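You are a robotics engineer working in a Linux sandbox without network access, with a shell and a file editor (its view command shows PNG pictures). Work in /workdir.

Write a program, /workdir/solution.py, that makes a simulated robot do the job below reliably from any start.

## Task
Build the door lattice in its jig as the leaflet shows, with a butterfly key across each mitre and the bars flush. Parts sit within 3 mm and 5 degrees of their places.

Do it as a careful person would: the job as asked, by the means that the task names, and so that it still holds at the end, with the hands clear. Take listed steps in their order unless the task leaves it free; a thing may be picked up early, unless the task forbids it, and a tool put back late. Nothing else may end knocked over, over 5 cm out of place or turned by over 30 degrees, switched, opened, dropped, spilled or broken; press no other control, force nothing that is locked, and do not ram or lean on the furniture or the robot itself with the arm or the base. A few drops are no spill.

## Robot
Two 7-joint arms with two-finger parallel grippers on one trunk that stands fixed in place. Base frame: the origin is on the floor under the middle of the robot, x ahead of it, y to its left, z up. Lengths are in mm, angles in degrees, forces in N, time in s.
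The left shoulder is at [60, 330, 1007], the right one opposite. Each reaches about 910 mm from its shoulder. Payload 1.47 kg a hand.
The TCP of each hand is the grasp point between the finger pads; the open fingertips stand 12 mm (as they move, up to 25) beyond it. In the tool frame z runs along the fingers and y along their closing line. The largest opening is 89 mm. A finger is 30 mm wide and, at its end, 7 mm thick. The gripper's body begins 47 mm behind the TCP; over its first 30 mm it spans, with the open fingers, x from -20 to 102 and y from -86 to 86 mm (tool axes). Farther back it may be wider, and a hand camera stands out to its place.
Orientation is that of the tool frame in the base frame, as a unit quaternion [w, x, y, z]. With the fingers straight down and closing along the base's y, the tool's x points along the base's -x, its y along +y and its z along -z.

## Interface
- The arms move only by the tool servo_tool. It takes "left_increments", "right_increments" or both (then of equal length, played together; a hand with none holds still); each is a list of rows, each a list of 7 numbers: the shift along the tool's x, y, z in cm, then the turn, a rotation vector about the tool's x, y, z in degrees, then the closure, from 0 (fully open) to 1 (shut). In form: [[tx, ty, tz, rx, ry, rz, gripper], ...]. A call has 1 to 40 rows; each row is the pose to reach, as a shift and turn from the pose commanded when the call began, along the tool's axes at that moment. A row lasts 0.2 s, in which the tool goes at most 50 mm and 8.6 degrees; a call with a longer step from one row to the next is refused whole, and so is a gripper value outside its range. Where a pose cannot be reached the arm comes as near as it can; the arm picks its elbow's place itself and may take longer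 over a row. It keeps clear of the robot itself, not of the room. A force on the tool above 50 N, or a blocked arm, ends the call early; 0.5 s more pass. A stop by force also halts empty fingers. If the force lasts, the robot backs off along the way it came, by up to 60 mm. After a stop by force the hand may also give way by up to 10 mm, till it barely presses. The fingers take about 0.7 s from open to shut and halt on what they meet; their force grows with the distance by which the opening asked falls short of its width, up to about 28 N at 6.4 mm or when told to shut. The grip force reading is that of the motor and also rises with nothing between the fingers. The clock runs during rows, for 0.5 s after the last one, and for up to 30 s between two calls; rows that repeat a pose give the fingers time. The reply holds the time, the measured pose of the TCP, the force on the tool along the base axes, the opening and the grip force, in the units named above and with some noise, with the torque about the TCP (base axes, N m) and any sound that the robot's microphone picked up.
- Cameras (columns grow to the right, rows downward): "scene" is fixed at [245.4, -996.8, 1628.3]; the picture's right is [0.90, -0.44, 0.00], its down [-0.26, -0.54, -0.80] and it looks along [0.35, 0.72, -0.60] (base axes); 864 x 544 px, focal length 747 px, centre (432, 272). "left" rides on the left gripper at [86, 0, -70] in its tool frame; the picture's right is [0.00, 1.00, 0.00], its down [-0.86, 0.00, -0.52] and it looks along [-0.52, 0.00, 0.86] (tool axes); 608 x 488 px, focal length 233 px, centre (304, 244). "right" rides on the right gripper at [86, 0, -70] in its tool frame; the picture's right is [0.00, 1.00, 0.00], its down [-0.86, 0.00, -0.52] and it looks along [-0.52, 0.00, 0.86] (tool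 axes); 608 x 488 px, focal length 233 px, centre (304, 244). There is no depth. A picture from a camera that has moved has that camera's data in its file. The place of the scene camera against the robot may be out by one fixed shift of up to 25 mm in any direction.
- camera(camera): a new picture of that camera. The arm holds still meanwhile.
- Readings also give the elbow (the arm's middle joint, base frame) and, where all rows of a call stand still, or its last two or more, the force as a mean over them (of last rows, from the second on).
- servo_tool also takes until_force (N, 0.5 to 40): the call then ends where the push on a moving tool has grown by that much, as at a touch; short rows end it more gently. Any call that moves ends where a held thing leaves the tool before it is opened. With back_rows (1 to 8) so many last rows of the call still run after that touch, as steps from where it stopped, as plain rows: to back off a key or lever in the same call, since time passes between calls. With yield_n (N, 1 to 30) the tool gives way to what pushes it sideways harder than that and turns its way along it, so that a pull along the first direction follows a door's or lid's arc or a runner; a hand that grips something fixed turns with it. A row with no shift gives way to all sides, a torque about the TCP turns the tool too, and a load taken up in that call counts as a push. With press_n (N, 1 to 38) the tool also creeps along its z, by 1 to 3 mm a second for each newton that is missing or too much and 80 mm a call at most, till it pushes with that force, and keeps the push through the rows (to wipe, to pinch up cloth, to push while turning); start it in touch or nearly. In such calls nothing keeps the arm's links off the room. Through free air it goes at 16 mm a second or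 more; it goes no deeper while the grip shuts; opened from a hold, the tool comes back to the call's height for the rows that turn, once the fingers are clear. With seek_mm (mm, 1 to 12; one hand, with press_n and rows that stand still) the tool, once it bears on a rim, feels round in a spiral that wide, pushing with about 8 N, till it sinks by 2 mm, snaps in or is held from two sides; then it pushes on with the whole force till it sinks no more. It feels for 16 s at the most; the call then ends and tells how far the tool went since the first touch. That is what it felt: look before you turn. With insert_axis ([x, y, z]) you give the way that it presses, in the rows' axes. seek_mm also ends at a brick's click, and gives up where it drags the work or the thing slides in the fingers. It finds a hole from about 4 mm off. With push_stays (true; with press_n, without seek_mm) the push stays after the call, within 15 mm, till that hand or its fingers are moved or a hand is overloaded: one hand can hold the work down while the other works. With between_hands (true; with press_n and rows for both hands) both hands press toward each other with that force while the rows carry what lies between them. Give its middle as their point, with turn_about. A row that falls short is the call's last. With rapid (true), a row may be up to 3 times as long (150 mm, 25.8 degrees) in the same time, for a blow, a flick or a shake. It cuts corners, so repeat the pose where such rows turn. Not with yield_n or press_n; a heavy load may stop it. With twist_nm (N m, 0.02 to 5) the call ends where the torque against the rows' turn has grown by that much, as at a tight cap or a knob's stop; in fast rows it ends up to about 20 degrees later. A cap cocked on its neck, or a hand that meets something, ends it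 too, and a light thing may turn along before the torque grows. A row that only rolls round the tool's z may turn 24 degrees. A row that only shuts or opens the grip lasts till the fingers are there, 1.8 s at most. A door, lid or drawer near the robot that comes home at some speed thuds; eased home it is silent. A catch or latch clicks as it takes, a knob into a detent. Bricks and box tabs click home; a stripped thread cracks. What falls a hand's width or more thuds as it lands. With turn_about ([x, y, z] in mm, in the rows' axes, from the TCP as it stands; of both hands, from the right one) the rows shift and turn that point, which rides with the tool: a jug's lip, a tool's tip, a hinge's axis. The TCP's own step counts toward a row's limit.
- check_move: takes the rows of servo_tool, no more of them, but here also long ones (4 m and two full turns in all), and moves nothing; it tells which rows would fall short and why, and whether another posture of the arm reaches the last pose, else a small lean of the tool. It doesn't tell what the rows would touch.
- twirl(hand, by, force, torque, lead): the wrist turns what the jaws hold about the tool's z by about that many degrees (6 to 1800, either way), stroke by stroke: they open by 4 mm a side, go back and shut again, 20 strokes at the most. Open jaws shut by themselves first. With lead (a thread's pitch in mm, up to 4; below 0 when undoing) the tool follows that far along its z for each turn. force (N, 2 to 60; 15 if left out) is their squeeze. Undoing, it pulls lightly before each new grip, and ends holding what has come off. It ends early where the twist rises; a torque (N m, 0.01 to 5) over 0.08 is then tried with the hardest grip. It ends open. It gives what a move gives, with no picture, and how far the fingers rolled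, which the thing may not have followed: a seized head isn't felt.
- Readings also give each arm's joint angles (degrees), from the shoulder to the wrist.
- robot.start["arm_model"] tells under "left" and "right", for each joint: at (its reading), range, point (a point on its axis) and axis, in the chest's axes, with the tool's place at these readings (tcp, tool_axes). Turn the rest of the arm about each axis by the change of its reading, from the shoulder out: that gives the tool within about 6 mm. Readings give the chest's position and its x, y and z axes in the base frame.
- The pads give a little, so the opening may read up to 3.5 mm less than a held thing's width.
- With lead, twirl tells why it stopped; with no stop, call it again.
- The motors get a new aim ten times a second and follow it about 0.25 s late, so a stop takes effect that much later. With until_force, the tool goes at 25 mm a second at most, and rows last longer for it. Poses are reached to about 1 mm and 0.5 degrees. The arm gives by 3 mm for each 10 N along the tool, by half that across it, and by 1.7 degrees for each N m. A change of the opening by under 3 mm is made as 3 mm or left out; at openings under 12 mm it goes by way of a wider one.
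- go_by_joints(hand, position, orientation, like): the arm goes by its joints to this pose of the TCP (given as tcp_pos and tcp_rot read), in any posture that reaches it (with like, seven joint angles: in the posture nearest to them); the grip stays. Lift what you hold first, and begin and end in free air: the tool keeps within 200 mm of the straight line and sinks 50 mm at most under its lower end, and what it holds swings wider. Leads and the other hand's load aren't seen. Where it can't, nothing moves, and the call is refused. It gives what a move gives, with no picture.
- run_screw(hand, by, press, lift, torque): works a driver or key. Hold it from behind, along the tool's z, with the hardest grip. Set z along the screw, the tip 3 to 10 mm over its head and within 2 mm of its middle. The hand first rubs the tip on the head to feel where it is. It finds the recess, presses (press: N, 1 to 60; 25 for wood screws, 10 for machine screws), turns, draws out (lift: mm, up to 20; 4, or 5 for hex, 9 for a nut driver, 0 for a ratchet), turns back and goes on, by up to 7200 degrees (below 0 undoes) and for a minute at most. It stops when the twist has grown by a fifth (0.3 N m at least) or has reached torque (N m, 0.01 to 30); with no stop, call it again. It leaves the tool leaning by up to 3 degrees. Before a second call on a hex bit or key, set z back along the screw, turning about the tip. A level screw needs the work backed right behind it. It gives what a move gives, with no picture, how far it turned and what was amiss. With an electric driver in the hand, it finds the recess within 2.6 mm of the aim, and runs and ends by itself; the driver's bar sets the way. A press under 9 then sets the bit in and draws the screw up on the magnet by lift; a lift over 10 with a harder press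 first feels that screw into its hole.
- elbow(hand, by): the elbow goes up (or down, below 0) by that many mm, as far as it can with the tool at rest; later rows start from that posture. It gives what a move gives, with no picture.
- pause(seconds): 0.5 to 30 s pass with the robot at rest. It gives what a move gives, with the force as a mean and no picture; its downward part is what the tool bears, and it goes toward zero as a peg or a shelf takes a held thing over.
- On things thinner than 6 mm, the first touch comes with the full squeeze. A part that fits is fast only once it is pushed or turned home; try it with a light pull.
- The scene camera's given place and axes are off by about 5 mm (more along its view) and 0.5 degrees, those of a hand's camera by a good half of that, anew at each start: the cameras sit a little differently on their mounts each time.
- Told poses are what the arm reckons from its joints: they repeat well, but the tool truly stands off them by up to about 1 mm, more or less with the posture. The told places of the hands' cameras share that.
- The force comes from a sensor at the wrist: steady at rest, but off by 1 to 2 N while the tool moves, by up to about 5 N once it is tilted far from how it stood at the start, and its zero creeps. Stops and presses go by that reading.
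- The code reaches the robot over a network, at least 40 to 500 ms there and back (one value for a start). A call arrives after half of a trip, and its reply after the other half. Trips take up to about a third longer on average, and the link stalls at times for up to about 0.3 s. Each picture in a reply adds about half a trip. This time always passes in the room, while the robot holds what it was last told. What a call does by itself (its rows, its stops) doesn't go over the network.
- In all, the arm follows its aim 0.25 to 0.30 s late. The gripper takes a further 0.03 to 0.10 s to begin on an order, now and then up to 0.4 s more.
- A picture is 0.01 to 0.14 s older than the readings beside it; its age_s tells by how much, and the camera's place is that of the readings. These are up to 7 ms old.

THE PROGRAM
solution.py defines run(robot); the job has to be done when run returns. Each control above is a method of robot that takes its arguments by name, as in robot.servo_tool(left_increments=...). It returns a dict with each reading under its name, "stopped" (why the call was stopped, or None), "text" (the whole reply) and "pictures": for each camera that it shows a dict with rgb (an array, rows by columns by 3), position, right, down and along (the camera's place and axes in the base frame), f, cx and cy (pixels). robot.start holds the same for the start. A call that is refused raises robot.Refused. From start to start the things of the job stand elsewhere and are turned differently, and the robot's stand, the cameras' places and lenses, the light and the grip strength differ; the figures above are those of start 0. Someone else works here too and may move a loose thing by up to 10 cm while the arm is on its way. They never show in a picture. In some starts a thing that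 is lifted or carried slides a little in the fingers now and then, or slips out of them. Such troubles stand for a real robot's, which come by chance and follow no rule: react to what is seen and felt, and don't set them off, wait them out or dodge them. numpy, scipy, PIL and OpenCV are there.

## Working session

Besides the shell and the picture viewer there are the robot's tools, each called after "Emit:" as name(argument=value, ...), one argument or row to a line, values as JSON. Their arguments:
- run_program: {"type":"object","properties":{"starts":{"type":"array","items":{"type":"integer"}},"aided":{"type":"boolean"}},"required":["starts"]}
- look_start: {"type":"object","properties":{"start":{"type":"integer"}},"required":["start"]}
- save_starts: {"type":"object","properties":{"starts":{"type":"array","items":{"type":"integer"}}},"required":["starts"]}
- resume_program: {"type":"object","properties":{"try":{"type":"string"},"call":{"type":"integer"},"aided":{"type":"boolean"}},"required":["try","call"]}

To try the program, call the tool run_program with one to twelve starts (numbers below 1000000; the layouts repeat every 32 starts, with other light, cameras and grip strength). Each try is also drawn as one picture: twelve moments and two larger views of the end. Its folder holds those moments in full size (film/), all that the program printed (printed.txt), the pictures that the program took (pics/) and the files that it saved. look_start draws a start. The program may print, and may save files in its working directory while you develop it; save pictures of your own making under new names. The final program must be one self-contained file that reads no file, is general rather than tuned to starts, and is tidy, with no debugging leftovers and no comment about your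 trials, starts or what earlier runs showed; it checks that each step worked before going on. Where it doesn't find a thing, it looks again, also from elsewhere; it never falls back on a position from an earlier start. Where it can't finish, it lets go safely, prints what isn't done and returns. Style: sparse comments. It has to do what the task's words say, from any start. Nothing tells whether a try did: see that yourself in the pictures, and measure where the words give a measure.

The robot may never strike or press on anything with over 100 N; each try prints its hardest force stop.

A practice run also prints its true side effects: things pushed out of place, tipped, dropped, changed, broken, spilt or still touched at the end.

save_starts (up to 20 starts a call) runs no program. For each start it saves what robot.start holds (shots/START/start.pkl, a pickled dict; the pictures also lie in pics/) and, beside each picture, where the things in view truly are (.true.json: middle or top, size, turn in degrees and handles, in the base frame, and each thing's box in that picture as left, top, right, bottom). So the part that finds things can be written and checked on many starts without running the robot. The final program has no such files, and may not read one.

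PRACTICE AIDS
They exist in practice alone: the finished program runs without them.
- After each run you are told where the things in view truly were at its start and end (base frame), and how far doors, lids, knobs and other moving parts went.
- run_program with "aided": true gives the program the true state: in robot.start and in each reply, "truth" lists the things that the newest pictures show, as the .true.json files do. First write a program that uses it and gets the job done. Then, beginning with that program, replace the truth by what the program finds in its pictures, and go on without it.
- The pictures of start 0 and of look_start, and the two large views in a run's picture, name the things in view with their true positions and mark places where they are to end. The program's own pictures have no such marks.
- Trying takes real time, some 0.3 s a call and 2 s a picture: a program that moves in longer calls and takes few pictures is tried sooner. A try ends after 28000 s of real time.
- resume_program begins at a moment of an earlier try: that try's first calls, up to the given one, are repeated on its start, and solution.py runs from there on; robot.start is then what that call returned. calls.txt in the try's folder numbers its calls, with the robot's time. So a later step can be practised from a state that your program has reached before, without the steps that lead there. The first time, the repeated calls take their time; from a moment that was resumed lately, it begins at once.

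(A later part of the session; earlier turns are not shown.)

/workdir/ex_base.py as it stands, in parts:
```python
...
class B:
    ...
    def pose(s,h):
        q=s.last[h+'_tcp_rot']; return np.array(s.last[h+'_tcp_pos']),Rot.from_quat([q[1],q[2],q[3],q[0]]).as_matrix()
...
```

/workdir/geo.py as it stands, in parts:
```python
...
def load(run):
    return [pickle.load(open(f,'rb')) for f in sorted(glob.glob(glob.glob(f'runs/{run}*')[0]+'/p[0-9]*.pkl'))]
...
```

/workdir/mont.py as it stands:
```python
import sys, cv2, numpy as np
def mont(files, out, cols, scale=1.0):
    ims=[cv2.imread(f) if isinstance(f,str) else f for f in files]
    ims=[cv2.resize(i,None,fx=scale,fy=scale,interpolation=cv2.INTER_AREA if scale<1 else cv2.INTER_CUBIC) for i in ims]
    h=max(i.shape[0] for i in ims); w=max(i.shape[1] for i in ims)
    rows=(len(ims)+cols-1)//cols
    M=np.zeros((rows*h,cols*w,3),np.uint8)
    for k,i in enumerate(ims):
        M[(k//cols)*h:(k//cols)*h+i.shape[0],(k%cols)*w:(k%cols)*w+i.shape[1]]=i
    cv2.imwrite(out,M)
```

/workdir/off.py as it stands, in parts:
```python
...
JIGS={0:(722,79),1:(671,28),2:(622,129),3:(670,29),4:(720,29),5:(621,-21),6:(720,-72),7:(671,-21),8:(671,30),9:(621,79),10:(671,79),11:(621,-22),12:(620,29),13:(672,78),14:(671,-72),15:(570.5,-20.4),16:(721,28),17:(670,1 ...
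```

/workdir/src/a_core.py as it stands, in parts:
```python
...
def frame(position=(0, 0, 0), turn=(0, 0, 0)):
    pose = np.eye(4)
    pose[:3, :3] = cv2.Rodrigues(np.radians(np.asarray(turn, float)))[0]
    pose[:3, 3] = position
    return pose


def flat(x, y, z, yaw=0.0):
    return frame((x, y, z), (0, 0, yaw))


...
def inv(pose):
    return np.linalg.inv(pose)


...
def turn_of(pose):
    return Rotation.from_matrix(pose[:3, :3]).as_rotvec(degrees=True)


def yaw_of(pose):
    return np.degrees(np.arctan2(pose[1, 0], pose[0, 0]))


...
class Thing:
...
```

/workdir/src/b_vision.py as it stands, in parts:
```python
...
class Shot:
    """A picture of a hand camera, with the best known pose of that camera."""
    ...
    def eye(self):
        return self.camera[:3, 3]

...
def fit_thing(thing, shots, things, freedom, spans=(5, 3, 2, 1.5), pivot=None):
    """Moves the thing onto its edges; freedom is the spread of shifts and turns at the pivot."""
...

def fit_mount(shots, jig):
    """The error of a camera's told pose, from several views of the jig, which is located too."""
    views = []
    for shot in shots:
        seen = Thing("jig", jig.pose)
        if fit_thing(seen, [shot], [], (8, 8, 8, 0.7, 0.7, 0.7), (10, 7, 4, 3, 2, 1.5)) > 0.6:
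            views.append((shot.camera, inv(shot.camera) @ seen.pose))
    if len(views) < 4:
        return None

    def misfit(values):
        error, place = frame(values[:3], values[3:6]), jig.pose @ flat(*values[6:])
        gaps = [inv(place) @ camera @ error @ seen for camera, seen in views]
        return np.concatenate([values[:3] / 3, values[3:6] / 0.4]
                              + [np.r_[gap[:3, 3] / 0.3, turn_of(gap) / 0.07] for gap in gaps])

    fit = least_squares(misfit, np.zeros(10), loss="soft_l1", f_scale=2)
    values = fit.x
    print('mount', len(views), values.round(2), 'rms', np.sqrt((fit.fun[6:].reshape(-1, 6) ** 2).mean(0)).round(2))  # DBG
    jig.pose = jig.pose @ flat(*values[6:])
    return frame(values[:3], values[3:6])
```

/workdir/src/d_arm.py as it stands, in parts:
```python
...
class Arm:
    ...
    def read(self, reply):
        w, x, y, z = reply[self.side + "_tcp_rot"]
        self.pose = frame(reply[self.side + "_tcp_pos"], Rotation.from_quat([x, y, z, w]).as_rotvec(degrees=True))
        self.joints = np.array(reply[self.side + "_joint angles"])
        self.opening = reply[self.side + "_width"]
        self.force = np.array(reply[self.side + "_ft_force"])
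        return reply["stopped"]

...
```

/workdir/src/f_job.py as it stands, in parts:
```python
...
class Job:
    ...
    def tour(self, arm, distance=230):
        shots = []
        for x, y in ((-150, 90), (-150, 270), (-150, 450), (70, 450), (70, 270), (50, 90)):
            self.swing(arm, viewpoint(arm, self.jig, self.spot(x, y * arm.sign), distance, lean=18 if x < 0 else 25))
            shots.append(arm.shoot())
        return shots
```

Emit:
run_program(
  starts=[11,12,13,14,16,17,18,19,20,21],
)

```text
start 11: the program ran to its end; ended at 128 s after 91 calls; force stops 0; side effects: none; picture: runs/013_start11/film.png
truly, at the start (base frame, mm): 
truly, at the end (base frame, mm): 
[624.79 -21.57 738.95]
mount 7 [-2.25  3.07 -2.4  -0.03  0.07 -0.02 -3.73  1.84  1.64 -0.07] rms [0.55 0.9  0.3  0.83 1.01 0.37]
JIG [621.05 -19.74 740.59] 0.2
mount 7 [-3.25  1.89 -0.52  0.31  0.1   0.16 -0.76 -0.16 -0.48  0.02] rms [1.21 1.71 0.62 1.17 1.   0.56]
JIG [620.3  -19.9  740.12] 0.22

start 12: the program ran to its end; ended at 110 s after 91 calls; force stops 0; side effects: none; picture: runs/013_start12/film.png
truly, at the start (base frame, mm): 
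truly, at the end (base frame, mm): 
[616.62  29.37 740.43]
mount 7 [ 0.51 -2.6   1.01  0.12 -0.08 -0.16  4.08  0.55 -0.51  0.14] rms [0.38 0.23 0.3  0.54 0.37 0.13]
JIG [620.7   29.91 739.92] 0.02
mount 7 [ 0.14 -0.65 -2.28  0.05 -0.13 -0.06  0.44  0.26  0.63 -0.06] rms [0.68 0.53 0.58 1.09 0.9  0.32]
JIG [621.15  30.17 740.55] -0.04

start 13: the program ran to its end; ended at 115 s after 90 calls; force stops 0; side effects: none; picture: runs/013_start13/film.png
truly, at the start (base frame, mm): 
truly, at the end (base frame, mm): 
[671.94  78.16 734.84]
mount 7 [-3.59  1.12 -5.81  0.1   0.16 -0.   -0.29  2.8   5.75 -0.05] rms [0.4  0.3  0.77 1.07 1.91 0.32]
JIG [671.65  80.95 740.59] 0.01
mount 7 [-1.69  3.29  0.61 -0.   -0.07 -0.   -0.42 -1.03 -0.32 -0.1 ] rms [0.21 0.28 0.65 0.65 1.1  0.32]
JIG [671.24  79.92 740.27] -0.09

start 14: the program ran to its end; ended at 113 s after 91 calls; force stops 0; side effects: none; picture: runs/013_start14/film.png
truly, at the start (base frame, mm): 
truly, at the end (base frame, mm): 
[671.12 -72.2  741.35]
mount 7 [-1.22  2.39  2.56  0.18 -0.   -0.16 -0.35  2.07 -1.61  0.15] rms [0.4  0.2  0.39 0.68 0.64 0.15]
JIG [670.78 -70.12 739.74] 0.01
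mount 7 [-1.68  2.06 -7.6  -0.14 -0.23  0.01 -0.36 -0.51  0.77 -0.07] rms [0.49 0.56 1.04 0.67 0.58 0.53]
JIG [670.42 -70.64 740.52] -0.06

start 16: the program ran to its end; ended at 108 s after 91 calls; force stops 0; side effects: none; picture: runs/013_start16/film.png
truly, at the start (base frame, mm): 
truly, at the end (base frame, mm): 
[720.78  29.54 741.36]
mount 7 [ 0.49  0.23  0.97  0.02  0.07  0.04 -0.15 -0.64 -1.38 -0.1 ] rms [0.36 0.5  0.53 1.99 0.8  0.43]
JIG [720.63  28.9  739.98] -0.09
mount 7 [-2.81  7.49  1.62  0.41 -0.07 -0.18  0.06  0.05  0.07 -0.  ] rms [0.56 0.28 0.49 1.39 0.87 0.19]
JIG [720.69  28.96 740.05] -0.09

start 17: the program ran to its end; ended at 123 s after 91 calls; force stops 0; side effects: none; picture: runs/013_start17/film.png
truly, at the start (base frame, mm): 
truly, at the end (base frame, mm): 
[669.46 127.26 740.79]
mount 7 [-1.73 -1.92  0.51 -0.05  0.    0.02  1.77  2.15 -0.51  0.1 ] rms [0.38 0.63 0.77 0.98 1.98 0.29]
JIG [671.24 129.4  740.29] -0.23
mount 7 [-2.9   2.65 -0.62 -0.19 -0.07  0.02 -0.26  0.16 -0.42  0.08] rms [0.45 0.45 0.55 0.4  1.02 0.22]
JIG [670.98 129.56 739.87] -0.15

start 18: the program ran to its end; ended at 115 s after 91 calls; force stops 0; side effects: none; picture: runs/013_start18/film.png
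truly, at the start (base frame, mm): 
truly, at the end (base frame, mm): 
[724.67  26.41 742.04]
mount 7 [-4.84  2.19  1.77 -0.    0.05  0.23 -3.48  3.85 -1.74 -0.23] rms [0.41 0.36 0.44 0.93 1.25 0.25]
JIG [721.16  30.24 740.31] 0.15
mount 7 [-1.11  1.94 -1.95 -0.1  -0.32  0.03 -0.41 -0.54 -0.74 -0.09] rms [0.19 0.38 0.61 0.9  1.26 0.38]
JIG [720.75  29.7  739.56] 0.06

start 19: the program ran to its end; ended at 143 s after 90 calls; force stops 0; side effects: none; picture: runs/013_start19/film.png
truly, at the start (base frame, mm): 
truly, at the end (base frame, mm): 
[670.56 -21.66 743.35]
mount 7 [-0.78 -1.49  3.29 -0.13 -0.09 -0.06  0.38  2.02 -3.48  0.13] rms [0.35 0.35 0.23 0.8  0.44 0.17]
JIG [670.95 -19.65 739.87] 0.08
mount 7 [ 2.09  5.1  -4.54 -0.18  0.2  -0.1   0.67  0.18  1.   -0.01] rms [0.62 0.89 0.88 2.05 1.31 0.36]
JIG [671.62 -19.47 740.87] 0.07

start 20: the program ran to its end; ended at 109 s after 90 calls; force stops 0; side effects: none; picture: runs/013_start20/film.png
truly, at the start (base frame, mm): 
truly, at the end (base frame, mm): 
[718.95  78.58 745.42]
mount 7 [ 0.36 -2.55  4.93 -0.11 -0.11 -0.1   1.86  1.03 -5.17  0.08] rms [0.28 0.3  0.5  0.83 1.4  0.23]
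JIG [720.82  79.61 740.25] -0.14
mount 7 [-2.56  1.1  -1.51 -0.01  0.09 -0.26  0.16  0.1  -0.07  0.07] rms [0.39 0.59 0.42 0.7  1.52 0.27]
JIG [720.98  79.71 740.18] -0.07

start 21: the program ran to its end; ended at 109 s after 90 calls; force stops 0; side effects: none; picture: runs/013_start21/film.png
truly, at the start (base frame, mm): 
truly, at the end (base frame, mm): 
[672.77 -22.73 743.  ]
mount 6 [-1.34  3.4   2.84  0.04 -0.13 -0.15 -2.52  2.72 -2.82  0.29] rms [0.36 1.04 0.72 1.09 0.92 0.19]
JIG [670.26 -20.01 740.18] 0.03
mount 7 [ 0.06  2.05  0.67 -0.01  0.19 -0.72 -0.99  0.71 -0.18  1.07] rms [1.78 5.33 3.23 8.45 5.85 4.97]
JIG [669.27 -19.3  740.  ] 1.1
```

Emit:
run_program(
  starts=[22,23,24,25,26,27,28,29,30,31],
)

```text
start 22: the program ran to its end; ended at 124 s after 91 calls; force stops 0; side effects: none; picture: runs/014_start22/film.png
truly, at the start (base frame, mm): 
truly, at the end (base frame, mm): 
[673.26  75.91 739.86]
mount 7 [-1.3   1.15 -2.6  -0.13 -0.12 -0.01 -2.32  2.37  0.76  0.05] rms [0.92 1.13 0.85 1.33 1.68 0.26]
JIG [670.95  78.29 740.62] -0.2
mount 7 [-1.11  1.12 -0.28 -0.13  0.02 -0.06 -0.35 -0.09 -1.56  0.08] rms [0.44 0.6  0.45 1.62 1.05 0.33]
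JIG [670.6   78.2  739.06] -0.12

start 23: the program ran to its end; ended at 123 s after 90 calls; force stops 0; side effects: none; picture: runs/014_start23/film.png
truly, at the start (base frame, mm): 
truly, at the end (base frame, mm): 
[672.15  79.18 737.34]
mount 7 [-0.45 -0.32 -5.49 -0.21 -0.11 -0.05 -1.12  1.11  3.45  0.03] rms [0.71 1.25 1.51 3.32 1.17 0.62]
JIG [671.03  80.29 740.78] 0.01
mount 7 [-3.31  0.23 -2.12  0.26 -0.01  0.18 -1.07 -1.11 -3.99 -0.42] rms [0.86 2.52 6.17 5.88 9.18 3.05]
JIG [669.96  79.17 736.79] -0.41

start 24: the program ran to its end; ended at 107 s after 91 calls; force stops 0; side effects: none; picture: runs/014_start24/film.png
truly, at the start (base frame, mm): 
truly, at the end (base frame, mm): 
[721.24 -22.6  744.08]
mount 7 [-0.2  -0.98  4.7  -0.07 -0.13 -0.01 -0.57  2.12 -4.12  0.1 ] rms [0.41 0.34 0.12 0.42 0.4  0.37]
JIG [720.68 -20.48 739.95] 0.02
mount 7 [-1.95 -0.02 -1.66 -0.31  0.05  0.    0.    0.34 -0.43  0.05] rms [0.29 0.21 0.38 0.45 0.9  0.21]
JIG [720.68 -20.14 739.52] 0.07

start 25: the program ran to its end; ended at 116 s after 92 calls; force stops 0; side effects: none; picture: runs/014_start25/film.png
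truly, at the start (base frame, mm): 
truly, at the end (base frame, mm): 
[622.66  81.38 741.02]
mount 7 [ 1.44  0.77 -0.11 -0.23  0.   -0.16 -2.08 -1.45 -1.02  0.22] rms [0.52 0.32 0.39 0.8  0.93 0.24]
JIG [620.57  79.94 740.  ] 0.02
mount 7 [-0.49  0.17  2.81 -0.02 -0.04 -0.09 -0.2   0.64  0.32 -0.07] rms [0.65 1.2  0.61 1.35 0.28 0.26]
JIG [620.37  80.58 740.32] -0.05

start 26: the program ran to its end; ended at 102 s after 90 calls; force stops 0; side effects: none; picture: runs/014_start26/film.png
truly, at the start (base frame, mm): 
truly, at the end (base frame, mm): 
[721.03 -22.32 740.49]
mount 7 [-0.56 -1.41 -3.79 -0.25 -0.32  0.05 -0.    2.26 -0.39 -0.04] rms [0.39 0.5  0.39 0.84 0.3  0.21]
JIG [721.03 -20.06 740.11] -0.02
mount 7 [ 2.17  4.35 -1.85  0.07  0.17  0.23 -0.68 -0.03 -0.25  0.03] rms [0.51 0.43 0.52 0.88 0.45 0.21]
JIG [720.35 -20.09 739.86] 0.02

start 27: the program ran to its end; ended at 128 s after 91 calls; force stops 0; side effects: none; picture: runs/014_start27/film.png
truly, at the start (base frame, mm): 
truly, at the end (base frame, mm): 
[619.84  30.02 744.64]
mount 7 [ 0.8   0.48  5.37  0.04 -0.11  0.04  0.54 -0.13 -4.57  0.01] rms [0.5  0.95 1.93 1.92 2.31 1.  ]
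JIG [620.38  29.89 740.06] 0.04
mount 7 [-1.61  0.09 -0.07  0.03  0.18 -0.11  0.63 -0.65  0.1  -0.05] rms [0.4  0.51 0.49 0.59 0.56 0.34]
JIG [621.01  29.24 740.16] -0.01

start 28: the program ran to its end; ended at 118 s after 91 calls; force stops 0; side effects: none; picture: runs/014_start28/film.png
truly, at the start (base frame, mm): 
truly, at the end (base frame, mm): 
[717.36  78.8  742.25]
mount 7 [-0.55 -3.95  2.01  0.03 -0.08 -0.02  4.29  1.87 -1.94  0.02] rms [0.16 0.28 0.45 0.83 1.63 0.16]
JIG [721.65  80.67 740.31] 0.13
mount 7 [-2.91  1.87 -1.5   0.09 -0.14 -0.03 -1.01 -0.63 -0.07 -0.1 ] rms [0.33 0.43 0.3  0.35 0.83 0.15]
JIG [720.64  80.04 740.24] 0.03

start 29: the program ran to its end; ended at 106 s after 90 calls; force stops 0; side effects: none; picture: runs/014_start29/film.png
truly, at the start (base frame, mm): 
truly, at the end (base frame, mm): 
[722.81 129.38 738.16]
mount 7 [-1.82  2.13 -1.6   0.1   0.16  0.05 -1.66  0.31  1.26  0.01] rms [0.38 0.59 0.73 1.47 1.47 0.54]
JIG [721.16 129.7  739.42] -0.08
mount 7 [ 1.47 -0.35  1.74 -0.08 -0.1  -0.19  0.38 -0.14  0.98  0.02] rms [0.59 0.6  0.62 1.93 1.15 0.3 ]
JIG [721.54 129.56 740.4 ] -0.06

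start 30: the program ran to its end; ended at 119 s after 91 calls; force stops 0; side effects: none; picture: runs/014_start30/film.png
truly, at the start (base frame, mm): 
truly, at the end (base frame, mm): 
[719.93  32.34 737.89]
mount 7 [ 0.08 -1.32 -1.19 -0.03  0.26 -0.03  0.88 -2.58  2.16  0.09] rms [0.36 0.61 0.39 0.48 1.11 0.25]
JIG [720.8   29.76 740.05] -0.01
mount 7 [ 0.81  1.34  0.74 -0.23 -0.3   0.06  0.23  0.02  0.21 -0.02] rms [0.29 0.54 0.38 0.71 0.89 0.31]
JIG [721.03  29.78 740.26] -0.03

start 31: the program ran to its end; ended at 141 s after 92 calls; force stops 0; side effects: none; picture: runs/014_start31/film.png
truly, at the start (base frame, mm): 
truly, at the end (base frame, mm): 
[623.    76.27 746.78]
mount 6 [-3.09  1.15  6.56 -0.24 -0.32  0.23 -2.72  4.52 -7.54 -0.19] rms [0.95 2.39 1.45 2.7  1.69 1.  ]
JIG [620.28  80.78 739.24] -0.13
mount 7 [-1.7   2.3   4.31  0.25 -0.31 -0.2   0.02 -0.4   0.78  0.25] rms [0.43 0.35 0.44 1.01 0.45 0.28]
JIG [620.3   80.38 740.01] 0.12
```

```bash
cd /workdir && ls runs/014_start23/pics | head -70 | tr '\n' ' '; cat runs/014_start23/pics/$(ls runs/014_start23/pics | grep json | sed -n 6p); du -sh runs; df -h . | tail -1
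```

```text
000_left.json 000_left.png 000_right.json 000_right.png 000_scene.json 000_scene.png 002_left.json 002_left.png 005_right.json 005_right.png 011_left.json 011_left.png 016_left.json 016_left.png 019_left.json 019_left.png 025_left.json 025_left.png 033_left.json 033_left.png 036_left.json 036_left.png 040_left.json 040_left.png 044_left.json 044_left.png 047_left.json 047_left.png 049_left.json 049_left.png 051_left.json 051_left.png 054_left.json 054_left.png 056_left.json 056_left.png 066_right.json 066_right.png 071_right.json 071_right.png 075_right.json 075_right.png 081_right.json 081_right.png 087_right.json 087_right.png 091_right.json 091_right.png 095_right.json 095_right.png 098_right.json 098_right.png 101_right.json 101_right.png 103_right.json 103_right.png 105_right.json 105_right.png 108_right.json 108_right.png 110_right.json 110_right.png {"position": [628.1, 88.1, 995.9], "right": [-0.389, -0.9213, -0.0026], "down": [-0.9097, 0.3837, 0.159], "along": [-0.1454, 0.0642, -0.9873], "f": 232.6, "cx": 304.0, "cy": 244.0, "age_s": 0.031}1.7G	runs
/dev/vda        252G  3.4G   78G   5% /
```

```bash
cd /workdir && cat >> off.py <<'EOF'
import json,os
def tour_data(n):
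    J,D=pickle.load(open(sorted(glob.glob(f'runs/*_start{n}/tour.pkl'))[0],'rb'))
    return Thing('jig',J,True),[Shot(*d) for d in D]
NOM=np.eye(4); NOM[:3,:3]=np.array([[0,1,0],[-.8568,0,-.5157],[-.5157,0,.8568]]).T; NOM[:3,3]=(86,0,-70)
def pic(f,opening=89):
    j=json.load(open(f[:-3]+'json')); j['rgb']=cv2.imread(f)[...,::-1]
    return Shot(j,frame(j['position'],turn_of(np.array([j['right'],j['down'],j['along']]).T)),NOM,opening)
def calib_data(n,side):
    d=os.path.dirname(sorted(glob.glob(f'runs/*_start{n}/tour.pkl'))[0])
    return [pic(f) for f in sorted(glob.glob(f'{d}/pics/*_{side}.png'))[2:-6]]
EOF
python - <<'EOF'
s=open('/workdir/src/b_vision.py').read()
a=s.index('def fit_mount')
s=s[:a]+'''def fit_mount(shots, jig):
    """The error of a camera's told pose, from several views of the jig, which is located too."""
    told, values = [shot.camera for shot in shots], np.zeros(10)

    def misfit(values, views):
        error, place = frame(values[:3], values[3:6]), jig.pose @ flat(*values[6:])
        gaps = [inv(place) @ camera @ error @ seen for camera, seen in views]
        return np.concatenate([values[:3] / 4, values[3:6] / 0.4]
                              + [np.r_[gap[:3, 3] / 0.2, turn_of(gap) / 0.06] for gap in gaps])

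    for spans in ((10, 7, 4, 3, 2, 1.5), (4, 3, 2, 1.5), (2, 1.5)):
        views = []
        for shot, camera in zip(shots, told):
            shot.camera = camera @ frame(values[:3], values[3:6])
            seen = Thing("jig", jig.pose @ flat(*values[6:]))
            if fit_thing(seen, [shot], [], (8, 8, 8, 0.7, 0.7, 0.7), spans) > 0.65:
                views.append((camera, inv(shot.camera) @ seen.pose))
        if len(views) < 3:
            return None
        fit = least_squares(misfit, values, loss="soft_l1", args=(views,))
        values = fit.x
    print('mount', len(views), values.round(2), 'rms', np.sqrt((fit.fun[6:].reshape(-1, 6) ** 2).mean(0)).round(2))  # DBG
    if len(views) < 5 or np.abs(fit.fun).mean() > 1.5:
        return None
    jig.pose = jig.pose @ flat(*values[6:])
    return frame(values[:3], values[3:6])
'''
open('/workdir/src/b_vision.py','w').write(s)
EOF
cat > t2.py <<'EOF'
from off import *
for n in map(int,sys.argv[1:]):
  for side in ('left','right'):
    jig=Thing('jig',flat(*JIGS[n],742)); print(n,side,end=' '); e=fit_mount(calib_data(n,side),jig); print('   ',e is not None,jig.pose[:3,3],round(yaw_of(jig.pose),2))
EOF
cat > par.sh <<'EOF'
export OMP_NUM_THREADS=1; (python $1 $(seq 0 15) > tmp/a.txt 2>&1 &  python $1 $(seq 16 31) > tmp/b.txt 2>&1; wait); cat tmp/a.txt tmp/b.txt
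EOF
sh par.sh t2.py | paste - - | sed 's/mount \([0-9]\) \[[^]]*\]/\1/'
```

```text
0 left 7 rms [0.7  0.55 0.56 0.53 0.76 0.21]	    True [720.19  79.4  740.06] 0.02
0 right 7 rms [0.85 1.07 0.59 1.28 1.06 0.22]	    True [721.32  79.86 740.88] 0.06
1 left 7 rms [0.36 0.82 1.39 0.4  0.75 0.38]	    True [669.76  28.69 740.55] -0.02
1 right 7 rms [0.33 0.62 0.67 0.77 0.65 0.31]	    True [670.48  29.69 739.47] 0.03
2 left 7 rms [0.19 0.2  0.76 0.48 0.53 0.38]	    True [620.3  129.67 739.6 ] -0.1
2 right 7 rms [0.3  0.29 0.89 0.87 0.53 0.22]	    True [620.69 129.39 740.11] -0.07
3 left 7 rms [1.02 1.68 1.81 2.28 1.49 0.65]	    True [669.65  30.17 740.22] -0.15
3 right 7 rms [0.57 0.85 0.41 1.47 0.85 0.22]	    True [670.45  29.49 739.75] -0.03
4 left 7 rms [0.42 0.6  0.98 0.47 0.41 0.24]	    True [720.85  30.05 739.48] -0.06
4 right 7 rms [0.47 0.71 0.45 0.98 0.55 0.33]	    True [720.54  29.16 739.75] -0.11
5 left 7 rms [0.69 1.09 0.64 0.96 1.18 0.27]	    True [620.75 -20.55 740.51] 0.03
5 right 7 rms [0.54 0.51 0.92 0.45 0.49 0.27]	    True [620.75 -20.38 739.94] -0.01
6 left 7 rms [0.86 0.58 0.79 0.71 0.78 0.28]	    True [720.7  -69.81 740.68] -0.02
6 right 7 rms [0.84 0.73 1.01 1.06 0.93 0.45]	    True [720.38 -68.78 739.34] 0.26
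7 left 7 rms [0.4  0.8  0.86 1.82 0.58 0.47]	    True [670.78 -20.35 740.07] -0.07
7 right 7 rms [0.54 0.39 0.57 0.67 0.99 0.37]	    True [670.54 -20.54 740.19] -0.1
8 left 7 rms [1.05 1.19 1.04 1.81 1.65 0.46]	    True [671.69  30.64 739.51] 0.31
8 right 7 rms [0.86 0.9  1.17 0.44 1.58 0.28]	    True [671.13  28.97 739.83] -0.0
9 left 7 rms [0.52 0.64 0.76 0.54 0.49 0.22]	    True [620.82  79.85 740.01] -0.08
9 right 7 rms [0.59 0.39 1.03 0.45 0.94 0.27]	    True [621.01  79.58 739.67] 0.01
10 left 7 rms [0.3  0.4  0.6  0.94 1.21 0.21]	    True [670.97  79.9  739.7 ] 0.03
10 right 7 rms [0.86 0.73 0.46 0.75 1.18 0.28]	    True [670.71  80.03 739.86] 0.14
11 left 7 rms [0.78 1.41 0.47 1.04 1.22 0.38]	    True [621.03 -19.7  740.72] 0.19
11 right 7 rms [1.89 2.6  0.98 1.38 1.18 0.71]	    True [620.26 -19.92 740.08] 0.23
12 left 7 rms [0.58 0.32 0.45 0.64 0.43 0.13]	    True [620.72  29.92 739.92] 0.03
12 right 7 rms [1.05 0.75 0.91 1.37 1.05 0.36]	    True [621.16  30.18 740.5 ] -0.05
13 left 7 rms [0.59 0.43 1.18 1.25 2.27 0.34]	    True [671.64  80.95 740.61] -0.02
13 right 7 rms [0.31 0.42 0.97 0.76 1.29 0.39]	    True [671.24  79.93 740.25] -0.09
14 left 7 rms [0.61 0.28 0.56 0.81 0.75 0.19]	    True [670.78 -70.14 739.71] -0.01
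14 right 7 rms [0.7  0.82 1.65 0.8  0.66 0.62]	    True [670.4  -70.64 740.64] -0.06
15 left 7 rms [0.84 0.47 1.23 0.45 0.44 0.44]	    True [570.23 -20.54 740.72] -0.09
15 right 7 rms [0.63 0.54 1.05 1.14 0.93 0.38]	    True [570.42 -20.68 740.09] -0.1
16 left 7 rms [0.51 0.77 0.75 2.36 0.96 0.55]	    True [720.63  28.93 739.99] -0.05
16 right 7 rms [0.78 0.34 0.68 1.64 1.08 0.24]	    True [720.68  28.97 739.99] -0.09
17 left 7 rms [0.52 0.99 1.17 1.19 2.33 0.35]	    True [671.24 129.42 740.27] -0.24
17 right 7 rms [0.69 0.63 0.81 0.45 1.2  0.24]	    True [670.97 129.56 739.89] -0.14
18 left 7 rms [0.62 0.55 0.66 1.14 1.44 0.26]	    True [721.16  30.23 740.27] 0.13
18 right 7 rms [0.29 0.52 0.92 1.04 1.45 0.47]	    True [720.74  29.72 739.6 ] 0.07
19 left 7 rms [0.52 0.48 0.34 0.91 0.49 0.19]	    True [670.95 -19.63 739.84] 0.1
19 right 7 rms [0.78 1.44 1.3  2.5  1.58 0.43]	    True [671.57 -19.49 740.95] 0.05
20 left 7 rms [0.37 0.46 0.77 1.02 1.65 0.27]	    True [720.83  79.61 740.19] -0.13
20 right 7 rms [0.56 0.83 0.62 0.78 1.84 0.31]	    True [720.96  79.73 740.18] -0.05
21 left 7 rms [0.65 1.33 1.14 1.44 1.27 0.25]	    True [670.18 -19.92 740.18] 0.11
21 right 7 rms [3.15 3.51 2.35 2.56 2.51 0.89]	    False [671. -21. 742.] 0.0
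22 left 7 rms [1.31 1.74 1.34 1.63 1.95 0.29]	    True [670.96  78.26 740.79] -0.2
22 right 7 rms [0.68 0.87 0.66 1.85 1.31 0.4 ]	    True [670.62  78.18 739.06] -0.14
23 left 7 rms [1.14 1.85 2.25 3.95 1.19 0.65]	    True [671.07  80.31 740.74] 0.0
23 right 7 rms [0.76 2.86 1.58 1.73 4.75 0.86]	    False [670.  78. 742.] 0.0
24 left 7 rms [0.56 0.52 0.18 0.49 0.45 0.41]	    True [720.67 -20.5  739.93] 0.0
24 right 7 rms [0.48 0.32 0.57 0.5  1.11 0.25]	    True [720.68 -20.12 739.56] 0.08
25 left 7 rms [0.82 0.46 0.6  0.9  1.17 0.26]	    True [620.56  79.93 739.92] 0.01
25 right 7 rms [0.87 1.89 0.94 1.58 0.31 0.29]	    True [620.37  80.55 740.47] -0.06
26 left 7 rms [0.53 0.73 0.58 1.04 0.41 0.24]	    True [721.03 -20.06 740.1 ] -0.03
26 right 7 rms [0.74 0.6  0.79 0.99 0.57 0.23]	    True [720.34 -20.12 739.9 ] -0.0
27 left 7 rms [0.95 0.53 0.69 1.51 1.3  0.34]	    True [620.2   29.69 740.22] -0.1
27 right 7 rms [0.54 0.77 0.73 0.74 0.56 0.34]	    True [621.01  29.25 740.12] -0.01
28 left 7 rms [0.24 0.36 0.68 0.97 1.86 0.19]	    True [721.65  80.68 740.29] 0.14
28 right 7 rms [0.49 0.59 0.46 0.49 0.99 0.19]	    True [720.62  80.07 740.23] 0.04
29 left 7 rms [0.57 0.87 1.11 1.83 1.71 0.68]	    True [721.15 129.7  739.47] -0.11
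29 right 7 rms [0.82 0.85 0.94 2.58 1.41 0.4 ]	    True [721.57 129.5  740.4 ] -0.09
30 left 7 rms [0.5  0.82 0.6  0.68 1.38 0.31]	    True [720.78  29.71 740.03] -0.05
30 right 7 rms [0.39 0.84 0.57 0.86 1.13 0.4 ]	    True [721.03  29.77 740.29] -0.05
31 left 7 rms [1.66 3.45 2.01 3.61 1.41 0.94]	    False [622.  77. 742.] 0.0
31 right 7 rms [0.61 0.43 0.7  1.08 0.41 0.34]	    True [620.29  80.41 739.99] 0.16
```

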